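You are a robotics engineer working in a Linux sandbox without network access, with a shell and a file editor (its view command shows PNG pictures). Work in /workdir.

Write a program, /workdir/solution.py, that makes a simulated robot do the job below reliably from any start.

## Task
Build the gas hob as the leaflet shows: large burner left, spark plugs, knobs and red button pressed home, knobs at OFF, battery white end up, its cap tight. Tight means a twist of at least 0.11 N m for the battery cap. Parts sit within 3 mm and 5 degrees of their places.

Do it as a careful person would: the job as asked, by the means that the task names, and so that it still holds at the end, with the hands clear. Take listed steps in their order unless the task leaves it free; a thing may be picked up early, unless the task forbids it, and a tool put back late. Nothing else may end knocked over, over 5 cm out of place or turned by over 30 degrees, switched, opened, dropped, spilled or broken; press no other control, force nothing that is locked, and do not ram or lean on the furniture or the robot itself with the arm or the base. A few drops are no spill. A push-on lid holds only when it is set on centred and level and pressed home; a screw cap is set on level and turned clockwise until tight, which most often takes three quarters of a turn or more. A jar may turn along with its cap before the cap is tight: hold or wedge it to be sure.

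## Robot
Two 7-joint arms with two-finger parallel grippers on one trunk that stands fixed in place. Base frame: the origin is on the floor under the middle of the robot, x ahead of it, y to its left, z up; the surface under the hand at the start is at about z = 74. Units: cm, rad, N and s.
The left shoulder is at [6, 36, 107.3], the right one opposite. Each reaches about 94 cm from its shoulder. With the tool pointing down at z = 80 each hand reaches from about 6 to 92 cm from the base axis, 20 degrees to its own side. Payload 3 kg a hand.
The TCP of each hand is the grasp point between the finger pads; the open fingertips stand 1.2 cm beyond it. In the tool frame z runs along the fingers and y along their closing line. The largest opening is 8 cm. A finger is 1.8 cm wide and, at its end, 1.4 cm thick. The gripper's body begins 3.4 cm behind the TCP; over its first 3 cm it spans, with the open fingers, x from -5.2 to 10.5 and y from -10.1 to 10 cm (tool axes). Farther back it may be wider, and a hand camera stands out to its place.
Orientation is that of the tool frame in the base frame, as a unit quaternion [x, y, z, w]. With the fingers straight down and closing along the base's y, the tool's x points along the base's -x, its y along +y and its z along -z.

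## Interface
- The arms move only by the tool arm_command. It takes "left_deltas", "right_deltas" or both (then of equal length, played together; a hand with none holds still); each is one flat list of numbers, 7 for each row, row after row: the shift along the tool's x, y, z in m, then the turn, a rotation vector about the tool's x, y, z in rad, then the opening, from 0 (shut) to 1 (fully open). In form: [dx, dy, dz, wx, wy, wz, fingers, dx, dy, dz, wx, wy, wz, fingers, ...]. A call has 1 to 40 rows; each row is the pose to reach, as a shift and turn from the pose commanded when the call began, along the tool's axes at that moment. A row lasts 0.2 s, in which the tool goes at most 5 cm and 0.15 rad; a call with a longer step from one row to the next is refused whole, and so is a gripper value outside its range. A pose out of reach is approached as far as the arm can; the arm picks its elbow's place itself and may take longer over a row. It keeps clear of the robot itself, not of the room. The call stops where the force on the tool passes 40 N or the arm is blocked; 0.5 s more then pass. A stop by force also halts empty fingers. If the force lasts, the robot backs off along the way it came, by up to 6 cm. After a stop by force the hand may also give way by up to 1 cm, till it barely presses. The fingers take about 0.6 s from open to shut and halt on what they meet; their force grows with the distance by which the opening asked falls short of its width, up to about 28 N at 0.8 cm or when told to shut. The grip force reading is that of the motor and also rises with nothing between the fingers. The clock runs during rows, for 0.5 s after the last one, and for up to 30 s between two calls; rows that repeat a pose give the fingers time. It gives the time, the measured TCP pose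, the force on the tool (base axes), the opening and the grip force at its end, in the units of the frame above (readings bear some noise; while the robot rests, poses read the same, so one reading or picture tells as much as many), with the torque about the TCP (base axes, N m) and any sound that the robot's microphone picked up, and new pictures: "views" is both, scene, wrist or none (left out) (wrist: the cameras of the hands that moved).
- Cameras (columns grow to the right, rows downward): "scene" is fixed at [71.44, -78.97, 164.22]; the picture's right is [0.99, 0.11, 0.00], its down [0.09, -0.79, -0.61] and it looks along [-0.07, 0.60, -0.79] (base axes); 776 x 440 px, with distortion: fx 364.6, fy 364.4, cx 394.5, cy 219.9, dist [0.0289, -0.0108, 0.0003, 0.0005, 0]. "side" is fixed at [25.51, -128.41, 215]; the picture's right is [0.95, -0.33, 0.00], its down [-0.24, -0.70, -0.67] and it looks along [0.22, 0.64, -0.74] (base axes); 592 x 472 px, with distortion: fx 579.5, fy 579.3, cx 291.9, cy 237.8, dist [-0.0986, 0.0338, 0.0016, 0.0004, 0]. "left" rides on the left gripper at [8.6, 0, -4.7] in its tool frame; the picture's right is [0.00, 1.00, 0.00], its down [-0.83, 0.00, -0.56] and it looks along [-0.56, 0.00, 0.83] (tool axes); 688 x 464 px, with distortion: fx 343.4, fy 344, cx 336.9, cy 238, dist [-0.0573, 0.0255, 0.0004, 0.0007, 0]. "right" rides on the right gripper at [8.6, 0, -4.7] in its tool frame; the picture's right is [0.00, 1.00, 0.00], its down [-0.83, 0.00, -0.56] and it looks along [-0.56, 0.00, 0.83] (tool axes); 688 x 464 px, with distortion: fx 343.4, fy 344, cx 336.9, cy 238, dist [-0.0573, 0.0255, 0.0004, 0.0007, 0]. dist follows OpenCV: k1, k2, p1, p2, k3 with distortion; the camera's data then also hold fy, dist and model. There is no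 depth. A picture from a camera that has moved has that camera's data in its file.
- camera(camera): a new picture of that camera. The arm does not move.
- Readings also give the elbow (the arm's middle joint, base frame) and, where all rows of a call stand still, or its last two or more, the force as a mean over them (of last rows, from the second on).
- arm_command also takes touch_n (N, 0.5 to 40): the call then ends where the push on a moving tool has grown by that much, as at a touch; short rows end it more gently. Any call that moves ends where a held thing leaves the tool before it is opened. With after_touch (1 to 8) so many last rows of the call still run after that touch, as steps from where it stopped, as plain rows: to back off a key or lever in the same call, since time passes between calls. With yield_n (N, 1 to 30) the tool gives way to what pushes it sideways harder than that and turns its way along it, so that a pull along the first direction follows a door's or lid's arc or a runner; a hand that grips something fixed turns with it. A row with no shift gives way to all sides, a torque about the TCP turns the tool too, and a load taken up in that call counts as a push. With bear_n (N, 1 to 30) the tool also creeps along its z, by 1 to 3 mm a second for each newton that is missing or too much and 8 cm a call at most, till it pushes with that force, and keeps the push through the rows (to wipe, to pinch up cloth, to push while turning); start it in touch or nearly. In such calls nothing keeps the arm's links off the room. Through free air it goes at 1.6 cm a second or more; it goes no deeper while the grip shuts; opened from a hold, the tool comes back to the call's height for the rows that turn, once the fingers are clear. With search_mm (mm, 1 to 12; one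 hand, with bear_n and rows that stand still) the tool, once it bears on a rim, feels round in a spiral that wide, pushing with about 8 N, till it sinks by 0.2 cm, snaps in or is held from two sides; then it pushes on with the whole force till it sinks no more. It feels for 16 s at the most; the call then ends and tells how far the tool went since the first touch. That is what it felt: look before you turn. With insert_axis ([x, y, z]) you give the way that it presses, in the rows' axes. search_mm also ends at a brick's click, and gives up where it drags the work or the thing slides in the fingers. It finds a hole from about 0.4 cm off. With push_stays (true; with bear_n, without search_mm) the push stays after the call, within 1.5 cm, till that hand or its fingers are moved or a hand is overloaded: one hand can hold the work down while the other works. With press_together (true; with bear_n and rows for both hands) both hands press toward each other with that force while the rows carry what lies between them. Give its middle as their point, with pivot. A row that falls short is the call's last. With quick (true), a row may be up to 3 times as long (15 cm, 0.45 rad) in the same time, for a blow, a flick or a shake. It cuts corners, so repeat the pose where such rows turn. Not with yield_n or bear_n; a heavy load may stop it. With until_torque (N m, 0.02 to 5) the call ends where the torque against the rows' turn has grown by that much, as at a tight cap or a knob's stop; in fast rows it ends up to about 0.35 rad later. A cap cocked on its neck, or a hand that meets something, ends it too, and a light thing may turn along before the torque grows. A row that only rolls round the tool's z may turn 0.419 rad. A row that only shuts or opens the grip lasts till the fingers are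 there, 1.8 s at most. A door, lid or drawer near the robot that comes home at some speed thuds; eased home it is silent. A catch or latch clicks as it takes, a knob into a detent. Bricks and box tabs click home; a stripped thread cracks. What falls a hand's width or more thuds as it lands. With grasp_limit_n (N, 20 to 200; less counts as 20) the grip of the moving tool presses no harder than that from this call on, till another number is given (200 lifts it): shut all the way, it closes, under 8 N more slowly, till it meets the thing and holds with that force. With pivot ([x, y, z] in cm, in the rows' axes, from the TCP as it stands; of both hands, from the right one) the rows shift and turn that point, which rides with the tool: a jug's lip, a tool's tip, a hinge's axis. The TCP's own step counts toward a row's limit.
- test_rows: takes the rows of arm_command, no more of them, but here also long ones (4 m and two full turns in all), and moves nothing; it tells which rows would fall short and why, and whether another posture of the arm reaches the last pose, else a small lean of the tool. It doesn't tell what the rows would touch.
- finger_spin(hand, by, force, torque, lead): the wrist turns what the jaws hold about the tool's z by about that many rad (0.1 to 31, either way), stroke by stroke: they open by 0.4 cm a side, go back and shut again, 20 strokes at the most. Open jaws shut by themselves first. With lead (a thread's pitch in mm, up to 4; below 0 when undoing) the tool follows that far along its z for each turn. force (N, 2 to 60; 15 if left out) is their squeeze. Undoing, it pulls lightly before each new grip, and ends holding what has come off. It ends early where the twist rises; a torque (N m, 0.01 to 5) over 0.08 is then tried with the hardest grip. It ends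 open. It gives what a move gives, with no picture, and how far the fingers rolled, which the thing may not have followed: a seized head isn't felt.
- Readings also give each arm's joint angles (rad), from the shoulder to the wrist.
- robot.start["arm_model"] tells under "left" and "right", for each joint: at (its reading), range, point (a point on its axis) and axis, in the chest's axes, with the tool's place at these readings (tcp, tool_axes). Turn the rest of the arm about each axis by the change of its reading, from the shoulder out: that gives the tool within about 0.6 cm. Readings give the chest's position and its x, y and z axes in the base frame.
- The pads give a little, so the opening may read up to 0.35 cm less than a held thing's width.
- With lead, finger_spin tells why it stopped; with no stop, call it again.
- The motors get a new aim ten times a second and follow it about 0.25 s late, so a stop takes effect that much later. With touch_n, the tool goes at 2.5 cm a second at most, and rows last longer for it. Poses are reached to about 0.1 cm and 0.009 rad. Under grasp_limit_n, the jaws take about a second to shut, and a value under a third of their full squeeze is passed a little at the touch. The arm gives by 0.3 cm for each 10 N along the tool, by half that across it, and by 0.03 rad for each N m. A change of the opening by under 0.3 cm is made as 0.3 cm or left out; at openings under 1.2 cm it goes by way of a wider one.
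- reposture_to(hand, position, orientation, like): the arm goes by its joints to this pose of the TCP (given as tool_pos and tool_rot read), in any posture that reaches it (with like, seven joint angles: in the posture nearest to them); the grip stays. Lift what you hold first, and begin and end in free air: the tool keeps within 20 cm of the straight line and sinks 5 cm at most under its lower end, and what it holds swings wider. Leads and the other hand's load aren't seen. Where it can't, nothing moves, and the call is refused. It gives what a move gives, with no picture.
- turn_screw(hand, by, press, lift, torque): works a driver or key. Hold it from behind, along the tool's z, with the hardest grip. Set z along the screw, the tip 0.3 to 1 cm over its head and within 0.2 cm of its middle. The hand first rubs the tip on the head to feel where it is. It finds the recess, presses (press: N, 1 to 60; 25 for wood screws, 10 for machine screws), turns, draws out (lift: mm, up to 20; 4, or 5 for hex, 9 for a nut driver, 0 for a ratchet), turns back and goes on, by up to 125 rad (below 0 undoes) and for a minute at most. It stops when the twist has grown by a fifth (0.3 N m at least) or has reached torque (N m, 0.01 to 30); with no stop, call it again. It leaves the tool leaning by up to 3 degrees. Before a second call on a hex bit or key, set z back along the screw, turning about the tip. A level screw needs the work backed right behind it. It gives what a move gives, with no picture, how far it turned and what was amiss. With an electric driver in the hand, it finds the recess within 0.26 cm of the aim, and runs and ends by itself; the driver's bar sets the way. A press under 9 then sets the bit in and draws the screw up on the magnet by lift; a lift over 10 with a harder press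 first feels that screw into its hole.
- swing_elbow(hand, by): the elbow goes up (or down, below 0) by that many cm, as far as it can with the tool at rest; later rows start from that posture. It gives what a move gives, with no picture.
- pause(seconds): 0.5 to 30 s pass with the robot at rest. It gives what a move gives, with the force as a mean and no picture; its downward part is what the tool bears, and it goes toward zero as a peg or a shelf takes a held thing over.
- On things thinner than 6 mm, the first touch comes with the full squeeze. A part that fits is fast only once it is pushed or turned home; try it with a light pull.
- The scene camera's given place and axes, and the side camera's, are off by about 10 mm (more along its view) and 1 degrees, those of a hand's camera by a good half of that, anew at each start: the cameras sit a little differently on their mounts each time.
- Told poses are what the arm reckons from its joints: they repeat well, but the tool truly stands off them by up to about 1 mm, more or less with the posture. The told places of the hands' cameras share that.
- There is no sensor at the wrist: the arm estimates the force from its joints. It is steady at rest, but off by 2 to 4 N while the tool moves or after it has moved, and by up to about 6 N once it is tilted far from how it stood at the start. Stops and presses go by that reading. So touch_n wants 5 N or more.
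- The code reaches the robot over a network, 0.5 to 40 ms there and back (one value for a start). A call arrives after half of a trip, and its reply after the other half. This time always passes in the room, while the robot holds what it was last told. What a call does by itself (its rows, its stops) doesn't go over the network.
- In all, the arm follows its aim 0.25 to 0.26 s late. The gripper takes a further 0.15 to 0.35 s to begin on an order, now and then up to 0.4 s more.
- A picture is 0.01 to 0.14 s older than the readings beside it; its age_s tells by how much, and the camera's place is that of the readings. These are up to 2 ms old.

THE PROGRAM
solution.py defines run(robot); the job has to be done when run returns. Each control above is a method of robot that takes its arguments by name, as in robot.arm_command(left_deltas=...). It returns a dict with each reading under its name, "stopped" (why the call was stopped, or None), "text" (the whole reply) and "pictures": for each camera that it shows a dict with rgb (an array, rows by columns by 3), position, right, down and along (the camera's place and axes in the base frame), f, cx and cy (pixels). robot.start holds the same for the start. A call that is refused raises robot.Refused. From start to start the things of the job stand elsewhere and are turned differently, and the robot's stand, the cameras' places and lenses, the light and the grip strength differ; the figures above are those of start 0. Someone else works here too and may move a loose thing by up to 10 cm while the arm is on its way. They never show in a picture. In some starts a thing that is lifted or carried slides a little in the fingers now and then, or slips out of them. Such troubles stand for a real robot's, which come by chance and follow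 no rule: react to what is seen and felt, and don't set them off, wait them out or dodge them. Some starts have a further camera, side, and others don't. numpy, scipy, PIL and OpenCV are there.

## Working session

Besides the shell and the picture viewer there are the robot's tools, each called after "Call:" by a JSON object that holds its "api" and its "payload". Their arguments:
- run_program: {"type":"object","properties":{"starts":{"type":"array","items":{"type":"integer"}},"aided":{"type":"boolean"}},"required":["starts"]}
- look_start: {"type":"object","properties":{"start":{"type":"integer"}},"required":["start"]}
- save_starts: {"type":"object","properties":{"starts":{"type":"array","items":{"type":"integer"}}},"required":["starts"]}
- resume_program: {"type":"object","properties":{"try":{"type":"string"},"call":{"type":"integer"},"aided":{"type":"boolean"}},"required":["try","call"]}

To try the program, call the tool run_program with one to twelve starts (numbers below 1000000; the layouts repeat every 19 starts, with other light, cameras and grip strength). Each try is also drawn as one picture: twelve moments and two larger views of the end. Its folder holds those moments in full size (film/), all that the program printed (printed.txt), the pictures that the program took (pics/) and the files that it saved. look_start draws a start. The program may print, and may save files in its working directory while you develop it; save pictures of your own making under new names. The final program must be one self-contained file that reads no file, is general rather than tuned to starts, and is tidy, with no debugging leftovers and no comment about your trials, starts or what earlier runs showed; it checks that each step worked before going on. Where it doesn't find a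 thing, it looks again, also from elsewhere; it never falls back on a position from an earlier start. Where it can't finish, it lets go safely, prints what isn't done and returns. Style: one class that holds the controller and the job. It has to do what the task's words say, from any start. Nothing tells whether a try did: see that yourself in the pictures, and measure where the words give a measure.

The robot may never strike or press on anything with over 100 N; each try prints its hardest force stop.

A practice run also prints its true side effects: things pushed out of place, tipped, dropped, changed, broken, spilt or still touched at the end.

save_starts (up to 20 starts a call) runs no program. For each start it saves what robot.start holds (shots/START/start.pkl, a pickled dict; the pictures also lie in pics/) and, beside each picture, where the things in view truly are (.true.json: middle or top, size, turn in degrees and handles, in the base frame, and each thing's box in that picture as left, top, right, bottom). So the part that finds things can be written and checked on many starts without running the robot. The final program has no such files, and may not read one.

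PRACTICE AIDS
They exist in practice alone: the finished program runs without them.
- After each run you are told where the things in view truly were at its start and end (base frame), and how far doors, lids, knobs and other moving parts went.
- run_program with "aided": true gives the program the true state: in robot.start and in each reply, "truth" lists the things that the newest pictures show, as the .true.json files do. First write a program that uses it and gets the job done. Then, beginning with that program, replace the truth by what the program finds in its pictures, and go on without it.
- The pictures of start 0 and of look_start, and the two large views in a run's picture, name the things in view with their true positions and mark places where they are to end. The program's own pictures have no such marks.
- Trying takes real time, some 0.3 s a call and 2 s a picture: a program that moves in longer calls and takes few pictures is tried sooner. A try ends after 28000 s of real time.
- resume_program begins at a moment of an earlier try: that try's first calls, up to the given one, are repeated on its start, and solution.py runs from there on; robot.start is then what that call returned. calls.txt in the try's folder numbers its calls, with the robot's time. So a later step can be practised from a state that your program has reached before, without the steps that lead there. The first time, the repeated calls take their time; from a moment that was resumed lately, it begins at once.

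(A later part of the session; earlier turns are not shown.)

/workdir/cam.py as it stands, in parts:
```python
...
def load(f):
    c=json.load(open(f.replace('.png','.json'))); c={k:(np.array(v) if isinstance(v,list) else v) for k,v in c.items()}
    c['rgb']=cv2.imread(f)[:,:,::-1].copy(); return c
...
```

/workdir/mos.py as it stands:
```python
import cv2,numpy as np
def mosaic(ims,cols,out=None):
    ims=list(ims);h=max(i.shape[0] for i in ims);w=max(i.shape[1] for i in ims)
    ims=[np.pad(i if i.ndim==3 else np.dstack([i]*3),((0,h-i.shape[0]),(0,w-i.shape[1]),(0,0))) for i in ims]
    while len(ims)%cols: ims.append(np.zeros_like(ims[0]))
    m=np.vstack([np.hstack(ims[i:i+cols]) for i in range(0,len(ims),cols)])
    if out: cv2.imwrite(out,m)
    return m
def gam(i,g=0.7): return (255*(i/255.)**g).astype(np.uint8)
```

View /workdir/v/a.png

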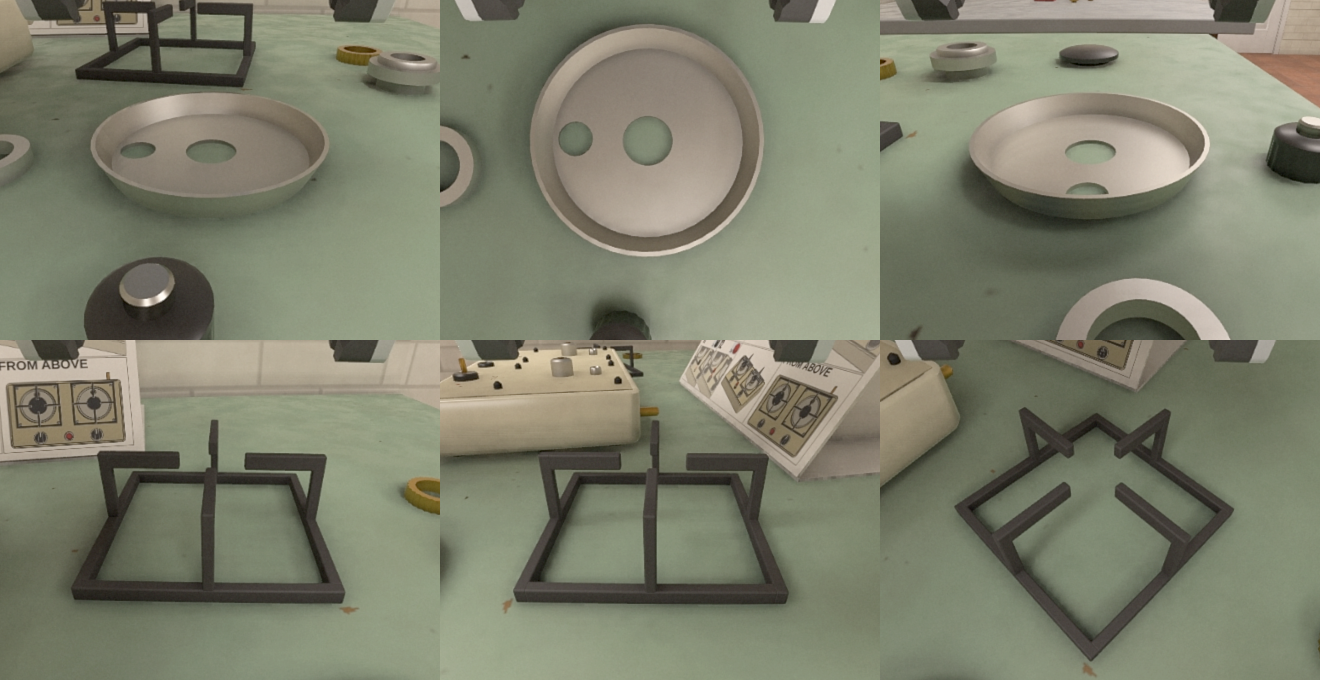

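View /workdir/v/b.png

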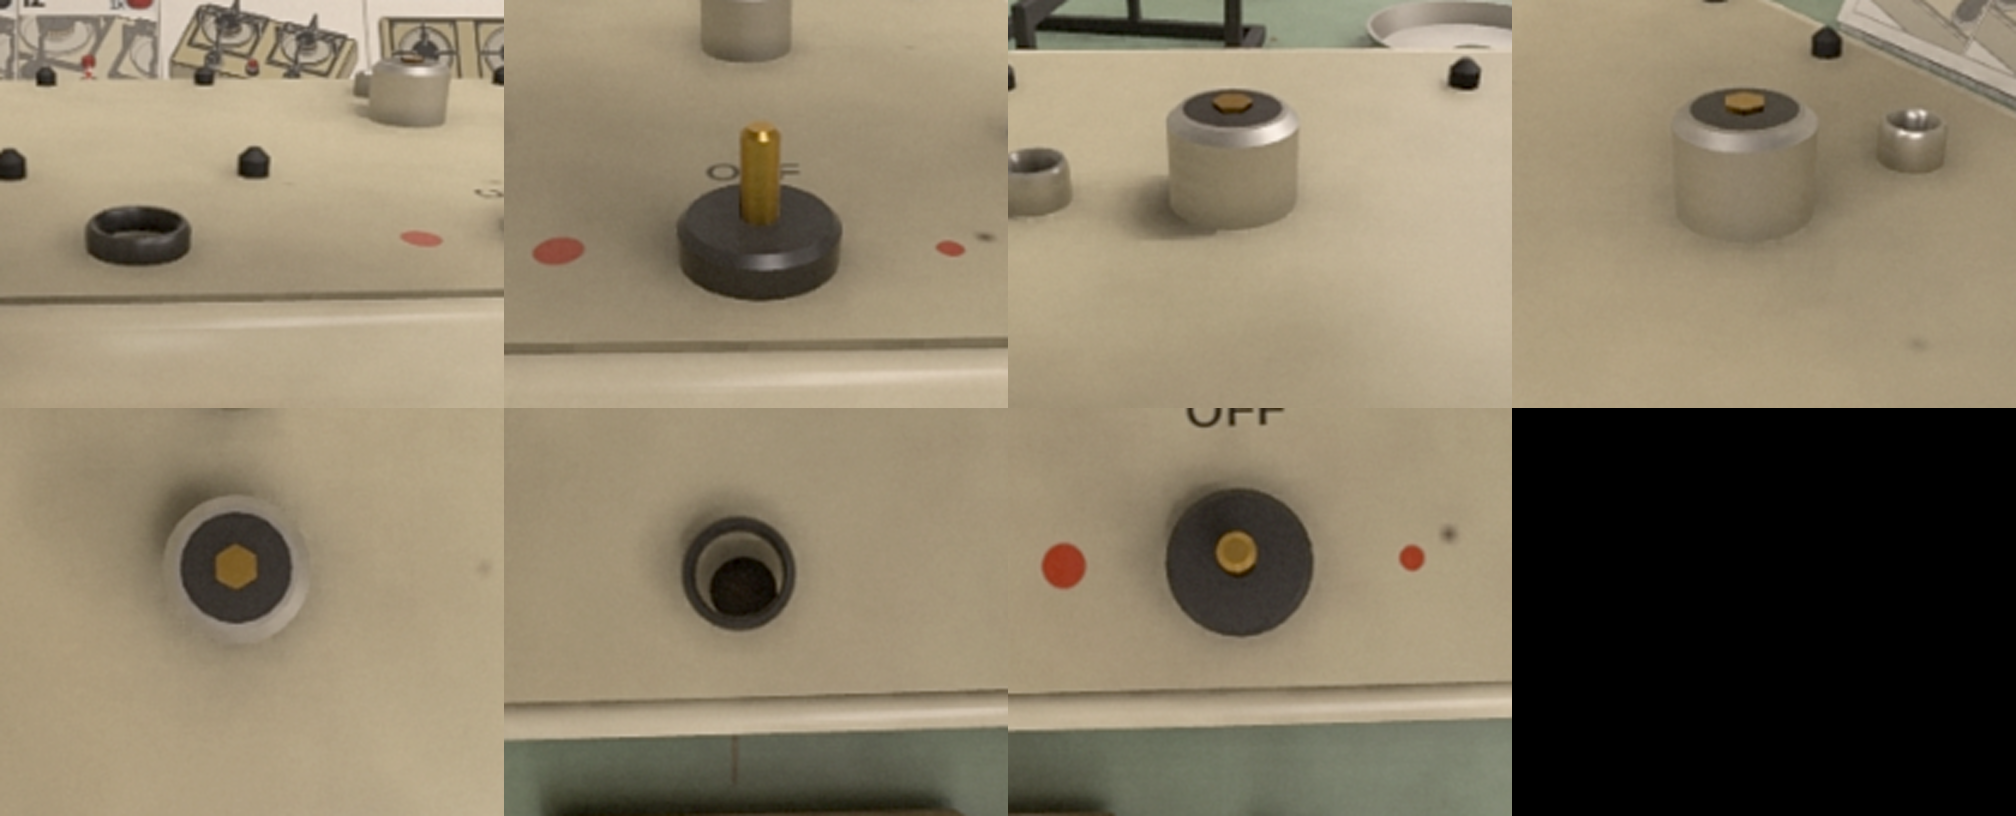

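```bash
mkdir -p /workdir/src; cd /workdir
cat > src/a_geom.py <<'E'
from types import SimpleNamespace as Record

import cv2
import numpy as np
from scipy.spatial.transform import Rotation

# Lengths are in cm, angles in rad, poses are 4 x 4 matrices.
DEG = np.pi / 180


# ---------------------------------------------------------------- poses

def shift(x=0.0, y=0.0, z=0.0):
    pose = np.eye(4)
    pose[:3, 3] = x, y, z
    return pose


def turn(x=0.0, y=0.0, z=0.0):
    pose = np.eye(4)
    pose[:3, :3] = cv2.Rodrigues(np.array([x, y, z], float))[0]
    return pose


def twist(six):
    return shift(*six[:3]) @ turn(*six[3:6])


def flat(x, y, z, yaw=0.0):
    return shift(x, y, z) @ turn(z=yaw)


def inverse(pose):
    back = np.eye(4)
    back[:3, :3] = pose[:3, :3].T
    back[:3, 3] = -pose[:3, :3].T @ pose[:3, 3]
    return back


def moved(pose, points):
    return np.asarray(points, float) @ pose[:3, :3].T + pose[:3, 3]


def rotvec(pose):
    return Rotation.from_matrix(pose[:3, :3]).as_rotvec()


def heading(pose):
    return float(np.arctan2(pose[1, 0] - pose[0, 1], pose[0, 0] + pose[1, 1]))


def lean(pose):
    return float(np.arccos(np.clip(pose[2, 2], -1, 1)))


def wrap(angle, period=2 * np.pi):
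    return (angle + period / 2) % period - period / 2


def apart(a, b):
    return float(np.linalg.norm(a[:2, 3] - b[:2, 3]))


def unit(vectors):
    return vectors / np.maximum(np.linalg.norm(vectors, axis=-1, keepdims=True), 1e-9)


# ---------------------------------------------------------------- solid models

def circle(x, y, z, r):
    """Points and tangents of a level circle."""
    count = 20 if r < 0.62 else 40 if r < 1.67 else 64 if r < 4 else 100
    a = (np.arange(count) + 0.5) * 2 * np.pi / count
    return np.c_[x + r * np.cos(a), y + r * np.sin(a), np.full(count, z), -np.sin(a), np.cos(a), 0 * a]


def line(a, b, count):
    """Points and tangents of a straight edge."""
    a, b = np.array(a, float), np.array(b, float)
    along = (np.arange(count)[:, None] + 0.5) / count
    return np.c_[a + along * (b - a), np.tile(unit(b - a), (count, 1))]


def lathe(profile, rims=None, at=(0.0, 0.0)):
    """A solid of revolution; the (r, z) profile runs up the outside, and rims lists its sharp corners."""
    profile = np.array(profile, float)
    rims = range(len(profile)) if rims is None else rims
    marks = [circle(*at, profile[i, 1], profile[i, 0]) for i in rims if profile[i, 0] > 0]
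    return Record(lathes=[(np.array(at, float), profile)], boxes=[], marks=np.vstack(marks + [np.zeros((0, 6))]))


def box(low, high, pose=np.eye(4), spacing=0.4, bare=False):
    corner = np.array([low, high], float)
    marks = [np.zeros((0, 6))]
    for axis in range(0 if bare else 3):
        count = int(np.ceil((corner[1, axis] - corner[0, axis]) / spacing + 0.37))
        for i, j in np.ndindex(2, 2):
            ends = np.zeros((2, 3))
            ends[:, axis] = corner[:, axis]
            ends[:, (axis + 1) % 3] = corner[i, (axis + 1) % 3]
            ends[:, (axis + 2) % 3] = corner[j, (axis + 2) % 3]
            marks.append(line(*moved(pose, ends), count))
    return Record(lathes=[], boxes=[(inverse(pose), corner)], marks=np.vstack(marks))


def drawn(*marks):
    """Edges without a solid: prints and holes."""
    return Record(lathes=[], boxes=[], marks=np.vstack(marks))


def union(*shapes):
    return Record(lathes=[a for s in shapes for a in s.lathes], boxes=[a for s in shapes for a in s.boxes],
                  marks=np.vstack([s.marks for s in shapes]))


def hidden(shape, points, eye, skip=0.1):
    """Which of the points the shape hides from the eye; all in the shape's frame."""
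    way = unit(eye - points)
    blocked = np.zeros(len(points), bool)
    with np.errstate(all="ignore"):
        for at, profile in shape.lathes:
            middle = np.r_[at, (profile[:, 1].max() + profile[:, 1].min()) / 2]
            bound = np.hypot(profile[:, 0].max(), np.ptp(profile[:, 1]) / 2)
            near = np.nonzero(np.linalg.norm(np.cross(middle - points, way), axis=1) < bound)[0]
            p, d = points[near] - np.r_[at, 0], way[near]
            (r0, z0), (r1, z1) = profile.T, np.roll(profile, -1, axis=0).T
            level = np.abs(z1 - z0) < 1e-6
            t = (z0[level] - p[:, 2:]) / d[:, 2:]
            r = np.hypot(p[:, :1] + t * d[:, :1], p[:, 1:2] + t * d[:, 1:2])
            hit = ((t > skip) & ((r - r0[level]) * (r - r1[level]) < 0)).any(axis=1)
            r0, z0, r1, z1 = r0[~level], z0[~level], r1[~level], z1[~level]
            slope = (r1 - r0) / (z1 - z0)
            r, grow = r0 + slope * (p[:, 2:] - z0), slope * d[:, 2:]
            a = (d[:, :2] ** 2).sum(1, keepdims=True) - grow ** 2
            b = (p[:, :2] * d[:, :2]).sum(1, keepdims=True) - r * grow
            root = np.sqrt(b * b - a * ((p[:, :2] ** 2).sum(1, keepdims=True) - r * r))
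            for t in ((-b + root) / a, (-b - root) / a):
                z = p[:, 2:] + t * d[:, 2:]
                hit |= ((t > skip) & ((z - z0) * (z - z1) < 0)).any(axis=1)
            blocked[near] |= hit
        for into, corner in shape.boxes:
            p, d = moved(into, points), way @ into[:3, :3].T
            t0, t1 = (corner[0] - p) / d, (corner[1] - p) / d
            enter, leave = np.minimum(t0, t1).max(axis=1), np.maximum(t0, t1).min(axis=1)
            blocked |= leave > np.maximum(enter, 0) + skip / 4
    return blocked


def outline(shape, eye):
    """Points and tangents of the shape's edges and contours, and which of them the eye sees."""
    marks, seen = [shape.marks], [np.ones(len(shape.marks), bool)]
    for at, profile in shape.lathes:
        dx, dy = eye[:2] - at
        for (r0, z0), (r1, z1) in zip(profile[:-1], profile[1:]):
            if z1 - z0 < 0.33:
                continue
            cosine = (r0 + (r1 - r0) / (z1 - z0) * (eye[2] - z0)) / max(np.hypot(dx, dy), 1e-6)
            count = int(np.ceil((z1 - z0) / 0.16 + 0.37))
            for side in (-1, 1):
                a = np.arctan2(dy, dx) + side * np.arccos(np.clip(cosine, -1, 1))
                out = np.array([np.cos(a), np.sin(a)])
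                marks.append(line([*(at + (r0 + 0.002) * out), z0], [*(at + (r1 + 0.002) * out), z1], count))
                seen.append(np.full(count, abs(cosine) < 0.9))
    marks = np.vstack(marks)
    seen = np.concatenate(seen) & ~hidden(shape, marks[:, :3], eye)
    seen &= np.abs((marks[:, 3:] * unit(eye - marks[:, :3])).sum(axis=1)) < 0.95
    return marks, seen


E
cat > src/c_vision.py <<'E'
# ---------------------------------------------------------------- pictures

def make_view(picture):
    """A picture with its lens and the camera's told pose."""
    told = np.eye(4)
    told[:3, :3] = Rotation.from_matrix(np.array([picture[k] for k in ("right", "down", "along")]).T).as_matrix()
    told[:3, 3] = picture["position"]
    rgb = cv2.GaussianBlur(np.asarray(picture["rgb"], np.float32), (0, 0), 0.7)
    lens = np.array([[picture["f"], 0, picture["cx"]], [0, picture.get("fy", picture["f"]), picture["cy"]], [0, 0, 1]])
    return Record(rgb=rgb, lens=lens, dist=np.array(picture.get("dist", np.zeros(5)), float), told=told, pose=told,
                  screens=[], slopes=None)


def project(view, points, camera=None):
    q = moved(inverse(view.pose if camera is None else camera), points)
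    depth = np.maximum(q[..., 2], 0.01)
    x, y = np.clip(q[..., 0] / depth, -3, 3), np.clip(q[..., 1] / depth, -3, 3)
    k1, k2, p1, p2, k3 = view.dist
    r2 = np.minimum(x * x + y * y, 2.5)
    radial = 1 + r2 * (k1 + r2 * (k2 + r2 * k3))
    u = x * radial + 2 * p1 * x * y + p2 * (r2 + 2 * x * x)
    v = y * radial + p1 * (r2 + 2 * y * y) + 2 * p2 * x * y
    return np.stack([u * view.lens[0, 0] + view.lens[0, 2], v * view.lens[1, 1] + view.lens[1, 2]], axis=-1)


def rays(view, pixels):
    plain = cv2.undistortPoints(np.array(pixels, float).reshape(-1, 1, 2), view.lens, view.dist).reshape(-1, 2)
    return np.c_[plain, np.ones(len(plain))] @ view.pose[:3, :3].T


def at_height(view, pixels, z):
    way = rays(view, pixels)
    return view.pose[:3, 3] + way * (z - view.pose[2, 3]) / np.minimum(way[:, 2:], -1e-3)


def inside(view, pixels, margin=3):
    rows, columns = view.rgb.shape[:2]
    return ((pixels >= margin) & (pixels < [columns - margin, rows - margin])).all(axis=-1)


def sample(image, pixels):
    pixels = np.asarray(pixels, np.float32)
    grid = pixels if pixels.ndim == 3 else pixels[:, None]
    values = cv2.remap(image, grid, None, cv2.INTER_CUBIC, borderMode=cv2.BORDER_REPLICATE)
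    return values if pixels.ndim == 3 else values[:, 0]


def unscreened(view, points, others=(), camera=None):
    """Which points are in the picture and behind neither the fingers nor the other (shape, pose) pairs."""
    camera = view.pose if camera is None else camera
    free = inside(view, project(view, points, camera))
    for shape, pose in [*view.screens, *others]:
        back = inverse(pose)
        free[free] = ~hidden(shape, moved(back, points[free]), moved(back, camera[:3, 3]), 0.15)
    return free


def expected(view, shape, pose, others=(), camera=None):
    """The model edges that the picture should show: their mask, model points, pixels and pixel normals."""
    camera = view.pose if camera is None else camera
    marks, seen = outline(shape, moved(inverse(pose), camera[:3, 3]))
    seen[seen] = unscreened(view, moved(pose, marks[seen, :3]), others, camera)
    marks = marks[seen]
    pixels = project(view, moved(pose, marks[:, :3]), camera)
    along = unit(project(view, moved(pose, marks[:, :3] + 0.01 * marks[:, 3:]), camera) - pixels)
    return seen, marks[:, :3], pixels, along[:, ::-1] * [1, -1]


def nearest_edges(view, pixels, normals, reach):
    """Offset to the likeliest picture edge along each normal, and its contrast from 0 to 1."""
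    if not len(pixels):
        return np.zeros(0), np.zeros(0)
    steps = np.arange(-np.ceil(reach) - 1.5, np.ceil(reach) + 1.6, 0.5)
    grid = pixels[:, None] + steps[:, None] * normals[:, None]
    sideways = (normals[:, ::-1] * [1, -1])[:, None]
    colours = sum(sample(view.rgb, grid + k * sideways) for k in (-1, 0, 1)) / 3
    slope = np.linalg.norm(colours[:, 2:] - colours[:, :-2], axis=2)
    slope /= colours.mean(axis=(1, 2))[:, None] + 50
    before, here, after = slope[:, :-2], slope[:, 1:-1], slope[:, 2:]
    offset = steps[2:-2] + 0.25 * (before - after) / np.minimum(before - 2 * here + after, -1e-9)
    contrast = np.where((here >= before) & (here > after), np.clip((here - 0.008) / 0.04, 0, 1), 0)
    worth = contrast * (here + 0.05) ** 0.5 * np.exp(-(np.clip(offset, -99, 99) / reach) ** 2)
    best = np.arange(len(pixels)), worth.argmax(axis=1)
    return np.clip(offset[best], -reach - 1, reach + 1), contrast[best]


def solve(scene, start, spread, reaches=(3, 2, 1.5, 1.2)):
    """Fit parameters to picture edges.

    scene(x) lists (view, camera pose, shape, pose, others); spread is each parameter's prior doubt.
    """
    start, spread = np.array(start, float), np.array(spread, float)
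    x = start.copy()
    for reach in reaches:
        found = []
        for view, camera, shape, pose, others in scene(x):
            _, points, pixels, normals = expected(view, shape, pose, others, camera)
            offset, contrast = nearest_edges(view, pixels, normals, reach)
            found.append((points, pixels + offset[:, None] * normals, normals, contrast))

        def misses(at):
            return np.concatenate([((project(view, moved(pose, points), camera) - goal) * normals).sum(axis=1)
                                   for (view, camera, _, pose, _), (points, goal, normals, _) in zip(scene(at), found)])

        contrast = np.concatenate([f[3] for f in found])
        miss = misses(x)
        slopes = np.array([(misses(x + 1e-4 * e) - miss) / 1e-4 for e in np.eye(len(x))]).T
        step = np.zeros(len(x))
        for _ in range(5):
            weight = contrast / (1 + ((miss + slopes @ step) / (0.35 * reach)) ** 2) ** 2
            step = -np.linalg.solve(slopes.T @ (weight[:, None] * slopes) + np.diag(spread ** -2.0),
                                    slopes.T @ (weight * miss) + (x - start) / spread ** 2)
        x += step
    return x


def agreement(view, shape, pose, others=(), tolerance=1.0):
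    """The share of the expected edges that the picture shows, and how many are expected."""
    _, _, pixels, normals = expected(view, shape, pose, others)
    offset, contrast = nearest_edges(view, pixels, normals, 1.2 * tolerance)
    return float((contrast * np.exp(-(offset / tolerance) ** 4)).sum() / max(len(pixels), 1)), len(pixels)


E
cat > dev.py <<'E'
import pickle,glob,json,sys,os
exec(open('/workdir/src/a_geom.py').read()); exec(open('/workdir/src/c_vision.py').read())
from mos import mosaic,gam
import cam as _cam
def vw(pic,m=None):
    if isinstance(pic,str): pic=_cam.load(pic)
    v=make_view(pic); v.raw=pic['rgb']
    if m is not None: v.pose=v.told@twist(m)
    return v
def overlay(v,items,size=400,pad=12,cam=None):
    E=[expected(v,s,p,o,cam) for s,p,o in items]
    px=np.vstack([e[2] for e in E]);nn=np.vstack([e[3] for e in E])
    if not len(px): return np.zeros((size,size,3),np.uint8)
    c=(px.min(0)+px.max(0))/2;half=np.ptp(px,axis=0).max()/2+pad;k=size/(2*half)
    A=np.array([[-k,0,size/2+k*c[0]],[0,-k,size/2+k*c[1]]])
    im=gam(cv2.warpAffine(np.clip(v.rgb,0,255).astype(np.uint8)[...,::-1] if not hasattr(v,'raw') else v.raw[...,::-1],A,(size,size),flags=cv2.INTER_CUBIC),.65).copy()
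    off,con=nearest_edges(v,px,nn,1.5)
    for p,o,cc in zip(px@A[:,:2].T+A[:,2],off,con):
        cv2.circle(im,(int(p[0]*16),int(p[1]*16)),14,(0,255,0) if abs(o)<.8 and cc>.3 else (0,0,255),-1,cv2.LINE_AA,4)
    return im
def measure(build,p0,obs,free,x0,spread,reaches=(4,3,2,1.5,1.2,1.2),ps=0.1):
    """build(p)->shape; obs(x)-> list of (view,camera,pose,others)"""
    names=list(free);x=np.r_[x0,[p0[n] for n in names]].astype(float);s0=x.copy();sp=np.r_[spread,np.full(len(names),ps)];n0=len(x0)
    P=lambda x:dict(p0,**dict(zip(names,x[n0:])))
    for reach in reaches:
        sh=build(P(x));F=[]
        for v,c,pose,o in obs(x[:n0]):
            seen,pts,px,nn=expected(v,sh,pose,o,c);off,con=nearest_edges(v,px,nn,reach);F.append((seen,px+off[:,None]*nn,nn,con))
        def mis(x):
            sh=build(P(x));R=[]
            for (v,c,pose,o),(seen,g,nn,_) in zip(obs(x[:n0]),F):
                m=outline0(sh,moved(inverse(pose),c[:3,3]))
                if len(m)!=len(seen): return None
                R.append(((project(v,moved(pose,m[seen,:3]),c)-g)*nn).sum(1))
            return np.concatenate(R)
        m=mis(x);con=np.concatenate([f[3] for f in F]);J=[]
        for e in np.eye(len(x)):
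            a=mis(x+1e-4*e)
            J.append((a-m)/1e-4 if a is not None else (m-mis(x-1e-4*e))/1e-4)
        J=np.array(J).T;st=np.zeros(len(x))
        for _ in range(5):
            w=con/(1+((m+J@st)/(.35*reach))**2)**2;H=J.T@(w[:,None]*J)+np.diag(sp**-2.)
            st=-np.linalg.solve(H,J.T@(w*m)+(x-s0)/sp**2)
        x+=st
    sd=np.sqrt(np.diag(np.linalg.inv(H)))
    print('  ',' '.join(f'{n}={a:.3f}({b:.2f})' for n,a,b in zip(names,x[n0:],sd[n0:])),'| w',(w.sum()/len(w)).round(2))
    return x[:n0],P(x)
def outline0(shape,eye):
    global hidden
    h=hidden;hidden=lambda s,p,e,skip=0:np.zeros(len(p),bool)
    try: return outline(shape,eye)[0]
    finally: hidden=h
E
cat > m_hob.py <<'E'
from dev import *
M,c0,yaw=pickle.load(open('cal4.pkl','rb'))
V=[]
for h in ('right','left'):
    for f in sorted(glob.glob(f'runs/004_start4/cal_{h}*.pkl')):
        l,r=pickle.load(open(f,'rb'));v=vw(r['pictures'][h]);v.h=h;V.append(v)
for n in (255,258,262,265,268,271,274): v=vw(f'runs/005_start4/pics/{n}_right.png');v.h='right';V.append(v)
for n in (27,29,31): v=vw(f'runs/003_start4/pics/0{n}_right.png');v.h='right';V.append(v)
p0=dict(pg=5.82,bv=8.8,ku=-10.36,pr=.36,ph=.38,pr2=.1,ph2=.7,postr=1.15,posth=1.65,postr2=.9,posth2=1.9,dr=.85,su=3.7,sr=.65,sh=.7,sr2=.55,sh2=.8,sr3=.42,br=1.22,bh=.58,br2=1.1,bh2=.7,sp=.3,sph=2.3,nr=1.0,nh=.45,nr2=.9,nh2=.55,nr3=.76,d1=3.15,d1r=.4,d2r=.25)
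def build(p):
    g=Record(**p);S=[]
    for v in (g.bv,-g.bv):
        for a,b in np.ndindex(2,2): S.append(lathe([(0,0),(g.pr,0),(g.pr,g.ph),(g.pr2,g.ph2),(0,g.ph2)],(1,3),((2*a-1)*g.pg,v+(2*b-1)*g.pg)))
        S.append(lathe([(0,0),(g.postr,0),(g.postr,g.posth),(g.postr2,g.posth2),(0,g.posth2)],None,(0,v)))
        S.append(lathe([(0,0),(g.sr,0),(g.sr,g.sh),(g.sr2,g.sh2),(g.sr3,g.sh2),(.35,g.sh2-.15),(.35,.1),(0,.1)],(1,2,4),(g.su,v)))
        S.append(lathe([(0,0),(g.br,0),(g.br,g.bh),(g.br2,g.bh2),(g.sp,g.bh2),(g.sp,g.sph-.1),(g.sp-.1,g.sph),(0,g.sph)],(1,2,4,5),(g.ku,v)))
        S.append(drawn(circle(g.ku,v+g.d1,0,g.d1r),circle(g.ku,v-g.d1,0,g.d2r)))
    S.append(lathe([(g.nr3,0),(g.nr,0),(g.nr,g.nh),(g.nr2,g.nh2),(g.nr3,g.nh2)],(0,1,2,4),(g.ku,0)))
    return union(*S)
n=len(V)
def obs(x):
    H=flat(*x[12:16])
    return [(v,shift(*x[16+3*i:19+3*i])@v.told@twist(x[:6] if v.h=='right' else x[6:12]),H,()) for i,v in enumerate(V)]
x0=np.r_[M['right'],M['left'],c0[0],c0[1],80.2,yaw,np.zeros(3*n)]
# cheap two-stage: poses with solve, then geometry
sp=np.r_[[1,1,1,.05,.05,.05]*2,1,1,1,.1,np.full(3*n,.004)]
p=p0
for it in range(2):
    sh=build(p)
    x=solve(lambda x:[(v,c,sh,H,o) for v,c,H,o in obs(x)],x0,sp,(3,2,1.5,1.2));print(x[:16].round(4),x[16:].std())
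    O=obs(x)
    _,p=measure(build,p,lambda z:[(v,c,shift(z=z[0])@H,o) for v,c,H,o in O],list(p0),[0.],[.1],(3,2,1.5,1.2));print(_)
    x0[:16]=x[:16];x0[14]+=_[0]
pickle.dump((x0,p),open('hob4.pkl','wb'))
sh=build(p);ims=[]
for i,k in ((21,6),(22,11),(23,12),(20,14),(25,14),(27,13),(29,11),(29,12)):
    v,c,H,o=O[i];at,pr=sh.lathes[k if k!=6 else 13];e=np.hypot(*(sh.marks[:,:2]-at).T)<1.4
    ims.append(overlay(v,[(Record(lathes=[(at,pr)],boxes=[],marks=sh.marks[e]),shift(z=_[0])@H,())],cam=c,size=330))
mosaic(ims,4,'v/a.png')
E
time python3 m_hob.py
```

```text
[-5.36200e-01 -1.09420e+00 -1.15240e+00  1.40000e-03  2.50000e-03
 -9.90000e-03  5.45000e-02  1.94900e-01 -1.31880e+00 -6.50000e-03
  4.90000e-03 -5.40000e-03  5.86672e+01 -9.40260e+00  8.02419e+01
  3.79000e-02] 0.0011582938801780866
   pg=5.819(0.00) bv=8.804(0.00) ku=-10.374(0.00) pr=0.374(0.00) ph=0.380(0.10) pr2=0.141(0.00) ph2=0.693(0.00) postr=1.194(0.00) posth=1.579(0.01) postr2=0.881(0.00) posth2=1.808(0.00) dr=0.850(0.10) su=3.698(0.00) sr=0.640(0.00) sh=0.657(0.01) sr2=0.550(0.10) sh2=0.819(0.01) sr3=0.496(0.00) br=1.285(0.00) bh=0.522(0.01) br2=1.100(0.10) bh2=0.701(0.01) sp=0.294(0.00) sph=2.181(0.01) nr=1.006(0.00) nh=0.347(0.01) nr2=0.900(0.10) nh2=0.522(0.01) nr3=0.790(0.00) d1=3.152(0.00) d1r=0.383(0.00) d2r=0.212(0.00) | w 0.31
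[0.03149017]
[-5.27400e-01 -1.12550e+00 -1.10240e+00  1.30000e-03  2.30000e-03
 -8.10000e-03  3.60000e-03  1.34000e-01 -1.26390e+00 -7.70000e-03
  6.20000e-03 -4.80000e-03  5.86602e+01 -9.41420e+00  8.02261e+01
  3.64000e-02] 0.0025517552875074312
   pg=5.819(0.00) bv=8.801(0.00) ku=-10.380(0.00) pr=0.381(0.00) ph=0.380(0.10) pr2=0.145(0.00) ph2=0.690(0.00) postr=1.197(0.00) posth=1.588(0.01) postr2=0.882(0.00) posth2=1.816(0.00) dr=0.850(0.10) su=3.704(0.00) sr=0.648(0.00) sh=0.648(0.01) sr2=0.550(0.10) sh2=0.808(0.01) sr3=0.500(0.00) br=1.287(0.00) bh=0.520(0.01) br2=1.100(0.10) bh2=0.704(0.01) sp=0.298(0.00) sph=2.171(0.01) nr=1.011(0.00) nh=0.305(0.01) nr2=0.900(0.10) nh2=0.545(0.01) nr3=0.792(0.00) d1=3.147(0.00) d1r=0.369(0.00) d2r=0.212(0.00) | w 0.35
[0.00210659]
real	0m31.062s
user	0m33.020s
sys	0m0.446s
```

View /workdir/v/a.png

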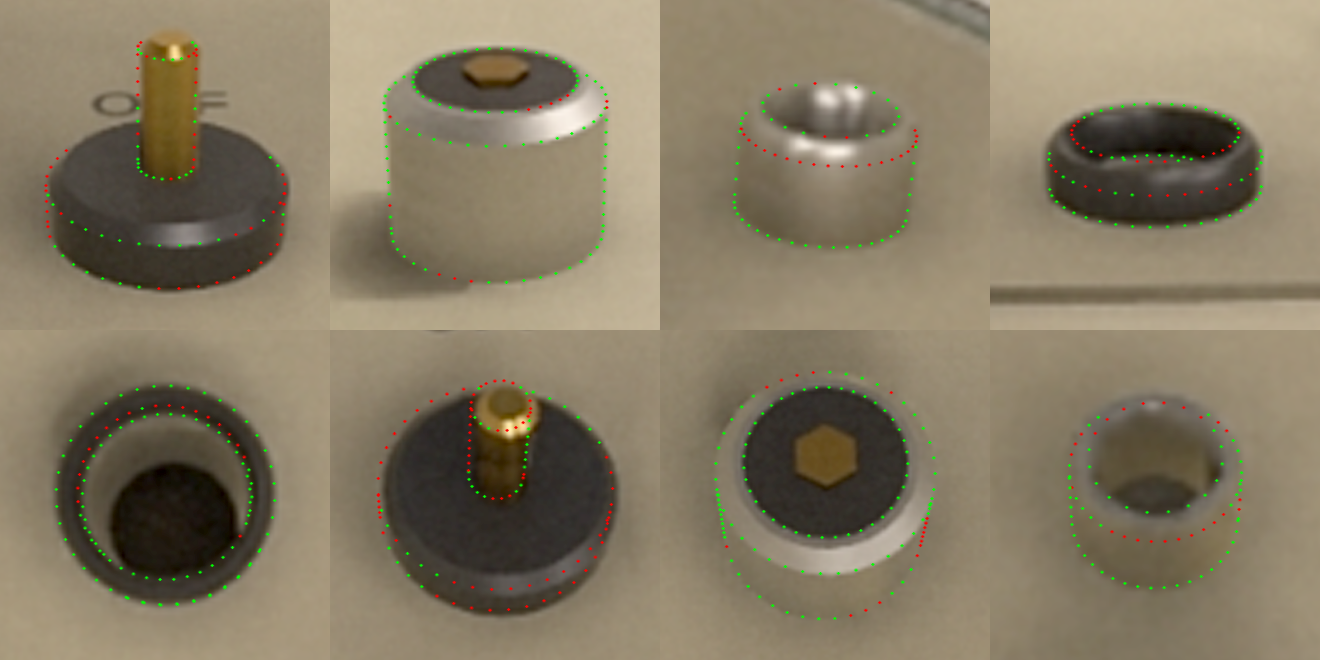

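```bash
cd /workdir; sed -i 's/np.full(3\*n,.004)/np.full(3*n,.03)/; s/^p=p0$/p=pickle.load(open("hob4.pkl","rb"))[1]/' m_hob.py; python3 m_hob.py | cut -c1-330; cat > m_parts.py <<'E'
from dev import *
x0,_=pickle.load(open('hob4.pkl','rb'));M={'right':x0[:6],'left':x0[6:12]}
MOUNT=np.eye(4);MOUNT[:3,:3]=Rotation.from_matrix(np.array([[0,1,0],[-.8263,0,-.5632],[-.5632,0,.8263]]).T).as_matrix();MOUNT[:3,3]=8.6,0,-4.7
def tool(r,h):
    T=np.eye(4);T[:3,:3]=Rotation.from_quat(r[h+'_tool_rot']).as_matrix();T[:3,3]=r[h+'_tool_pos'];return T
def fingers(w): return union(*[box((-.9,min(s*w/2,s*(w/2+1.5)),-.7),(.9,max(s*w/2,s*(w/2+1.5)),1.22),bare=True) for s in (1,-1)])
def base(p):
    g=Record(**p);return lathe([(g.ri,0),(g.r0,0),(g.r0,g.z0),(g.r1,g.z1),(g.r1,g.z2),(g.r2,g.z2),(g.r2,g.z3),(g.r3,2.4),(g.ri,2.4)])
def cap(p):
    g=Record(**p);return lathe([(0,0),(g.r0-.1,0),(g.r0,.1),(g.r0,g.z0),(g.r1,g.z0),(g.r1,g.z1),(g.r1*.7,g.z2-.08),(0,g.z2)],(1,3,4,5))
def ring(p):
    g=Record(**p);return lathe([(g.ri,0),(g.r,0),(g.r,g.h),(g.ri,g.h)])
def button(p):
    g=Record(**p);return lathe([(g.ri,0),(g.r,0),(g.r,g.h),(g.r2,g.h2),(0,g.h2),(0,.8),(g.ri,.8)],(0,1,2,3))
def bcap(p):
    g=Record(**p);return lathe([(g.ri,0),(g.r,0),(g.r,g.h),(g.r2,g.h2),(g.r3,g.h2),(g.r3,g.h3-.08),(g.r3-.1,g.h3),(0,g.h3),(0,1.2),(g.ri,1.2)],(0,1,2,4,5,6))
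def batt(p):
    g=Record(**p);return lathe([(0,0),(g.r,0),(g.r,g.h),(g.r,g.h2),(g.r2,g.h2),(g.r2,g.h3),(0,g.h3)])
def plug(p):
    g=Record(**p);return lathe([(0,0),(g.r,0),(g.r,g.h),(g.r2,g.h2),(.05,g.h2),(.05,g.h3-.05),(g.r3,g.h3-.05),(g.r3,g.h3),(0,g.h3)],(1,3,7))
L={'sbase':(base,dict(ri=1.25,r0=1.8,z0=.75,r1=2.07,z1=1.05,z2=2.,r2=1.5,z3=2.25,r3=1.38),1.6,62,(50.5,38.8)),
'lbase':(base,dict(ri=1.25,r0=1.8,z0=.75,r1=2.65,z1=1.05,z2=2.,r2=2.1,z3=2.25,r3=1.98),1.6,40,(59.1,-59.4)),
'scap':(cap,dict(r0=1.5,z0=.5,r1=2.3,z1=.85,z2=1.15),1.3,64,(62.7,35.9)),
'lcap':(cap,dict(r0=2.1,z0=.5,r1=2.9,z1=.85,z2=1.15),1.3,42,(48.5,-63.7)),
'lring':(ring,dict(ri=2.17,r=2.72,h=1.1),1.3,66,(71.5,42.6)),
'sring':(ring,dict(ri=1.57,r=2.12,h=1.1),1.3,47,(67.6,-59)),
'bezel':(ring,dict(ri=1.35,r=2.,h=.8),1.3,None,None),
'button':(button,dict(ri=.6,r=1.,h=.95,r2=.75,h2=1.2),1.4,69,(52.7,31.87)),
'bcap':(bcap,dict(ri=1.05,r=1.45,h=1.6,r2=1.,h2=1.8,r3=.57,h3=2.4),1.5,51,(37.6,-44.15)),
'batt':(batt,dict(r=.7,h=3.7,h2=4.9,r2=.25,h3=5.05),5.2,36,(35.5,-17.3)),
'plug':(plug,dict(r=.35,h=2.7,r2=.2,h2=2.9,r3=.2,h3=3.3),3.4,None,None)}
if __name__=='__main__':
  ims=[]
  for n,(b,p,zt,k,xy) in L.items():
    h,o,pics,a,c=pickle.load(open(f'runs/005_start4/{n}.pkl','rb'))
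    V=[vw(pics[0]['pictures'][h],M[h]),vw(pics[1]['pictures'][o],M[o]),vw(pics[2]['pictures'][o],M[o])]
    T=[V[0].told@inverse(MOUNT),tool(a,h),tool(c,h)];G=shift(z=zt)@turn(x=np.pi)
    for v,t in zip(V,T): v.screens=[(fingers(a[h+'_opening']),t)]
    if k: V.append(vw(f'runs/003_start4/pics/{k:03d}_{h}.png',M[h]))
    def obs(x):
        P=G@twist([*x[:5],0])
        O=[(V[i],(shift(*x[2+3*i:5+3*i]) if i else np.eye(4))@V[i].pose,T[i]@P,()) for i in range(3)]
        if k:O.append((V[3],V[3].pose,shift(xy[0]+x[11],xy[1]+x[12],74+x[13]),()))
        return O
    sp=[.1,.1,.1,.03,.03]+[.08]*6+[.2,.2,.03];sh=b(p)
    x=solve(lambda x:[(v,c,sh,H,o) for v,c,H,o in obs(x)],np.zeros(14),sp,(8,5,3,2))
    print(n);x,p=measure(b,p,obs,list(p),x,sp,(3,2,1.5,1.2,1.2));print('    ',x[:5].round(3))
    ims+=[overlay(v,[(b(p),H,())],230,cam=c) for v,c,H,_ in obs(x)]+[np.zeros((9,9,3),np.uint8)]*(not k)
  mosaic(ims,8,'v/a.png')
E
python3 m_parts.py
```

```text
[-5.06400e-01 -1.14360e+00 -1.05640e+00  9.00000e-04  1.60000e-03
 -8.50000e-03  5.52000e-02  1.03600e-01 -1.24430e+00 -8.20000e-03
  4.70000e-03 -5.20000e-03  5.86598e+01 -9.41000e+00  8.01961e+01
  3.68000e-02] 0.024910923382278367
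   pg=5.817(0.00) bv=8.798(0.00) ku=-10.386(0.00) pr=0.383(0.00) ph=0.380(0.10) pr2=0.141(0.00) ph2=0.693(0.00) postr=1.196(0.00) posth=1.589(0.00) postr2=0.881(0.00) posth2=1.815(0.00) dr=0.850(0.10) su=3.704(0.00) sr=0.652(0.00) sh=0.637(0.01) sr2=0.550(0.10) sh2=0.812(0.01) sr3=0.506(0.00) br=1.287(0.00) bh=0.522(0.00) br2=1.
[0.00309712]
[-5.04400e-01 -1.14570e+00 -1.05320e+00  8.00000e-04  1.50000e-03
 -8.60000e-03  5.43000e-02  9.93000e-02 -1.24030e+00 -8.30000e-03
  4.80000e-03 -5.20000e-03  5.86615e+01 -9.40960e+00  8.01975e+01
  3.69000e-02] 0.02510859071943807
   pg=5.816(0.00) bv=8.796(0.00) ku=-10.388(0.00) pr=0.384(0.00) ph=0.380(0.10) pr2=0.141(0.00) ph2=0.690(0.00) postr=1.197(0.00) posth=1.588(0.00) postr2=0.881(0.00) posth2=1.814(0.00) dr=0.850(0.10) su=3.701(0.00) sr=0.652(0.00) sh=0.634(0.01) sr2=0.550(0.10) sh2=0.811(0.01) sr3=0.505(0.00) br=1.288(0.00) bh=0.520(0.00) br2=1.
[0.00252601]
sbase
   ri=1.252(0.01) r0=1.795(0.01) z0=0.690(0.01) r1=2.093(0.01) z1=0.996(0.01) z2=1.902(0.01) r2=1.516(0.01) z3=2.250(0.02) r3=1.410(0.01) | w 0.57
     [ 0.114  0.007 -0.023  0.003  0.001]
lbase
   ri=1.253(0.01) r0=1.788(0.01) z0=0.696(0.01) r1=2.682(0.01) z1=1.002(0.01) z2=1.904(0.01) r2=2.108(0.01) z3=2.226(0.01) r3=2.002(0.01) | w 0.57
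     [ 0.072 -0.017 -0.009 -0.003 -0.   ]
scap
   r0=1.486(0.01) z0=0.513(0.01) r1=2.290(0.01) z1=0.911(0.02) z2=1.150(0.10) | w 0.57
     [ 0.022 -0.023 -0.115 -0.03   0.002]
lcap
   r0=2.108(0.01) z0=0.493(0.01) r1=2.892(0.01) z1=0.886(0.01) z2=1.150(0.10) | w 0.57
     [ 0.112 -0.016 -0.026 -0.003  0.003]
lring
   ri=2.192(0.01) r=2.735(0.01) h=1.002(0.01) | w 0.46
     [0.115 0.004 0.026 0.001 0.006]
sring
   ri=1.592(0.01) r=2.154(0.01) h=1.080(0.01) | w 0.42
     [-0.043 -0.017  0.022 -0.006  0.007]
bezel
   ri=1.352(0.01) r=2.032(0.01) h=0.855(0.01) | w 0.59
     [0.219 0.005 0.02  0.002 0.004]
button
   ri=0.588(0.03) r=1.042(0.01) h=0.946(0.01) r2=0.799(0.01) h2=1.208(0.01) | w 0.59
     [ 0.146 -0.002 -0.058 -0.003  0.001]
bcap
   ri=1.050(0.02) r=1.483(0.01) h=1.592(0.02) r2=1.000(0.10) h2=1.801(0.02) r3=0.596(0.01) h3=2.380(0.02) | w 0.46
     [-0.071 -0.019  0.087 -0.004  0.011]
batt
   r=0.723(0.00) h=3.640(0.02) h2=4.808(0.02) r2=0.235(0.01) h3=4.993(0.02) | w 0.5
     [-0.118 -0.038  0.029 -0.006  0.033]
plug
   r=0.382(0.01) h=2.700(0.10) r2=0.186(0.01) h2=2.869(0.02) r3=0.209(0.01) h3=3.304(0.02) | w 0.59
     [ 0.022 -0.002 -0.009  0.005 -0.001]
```

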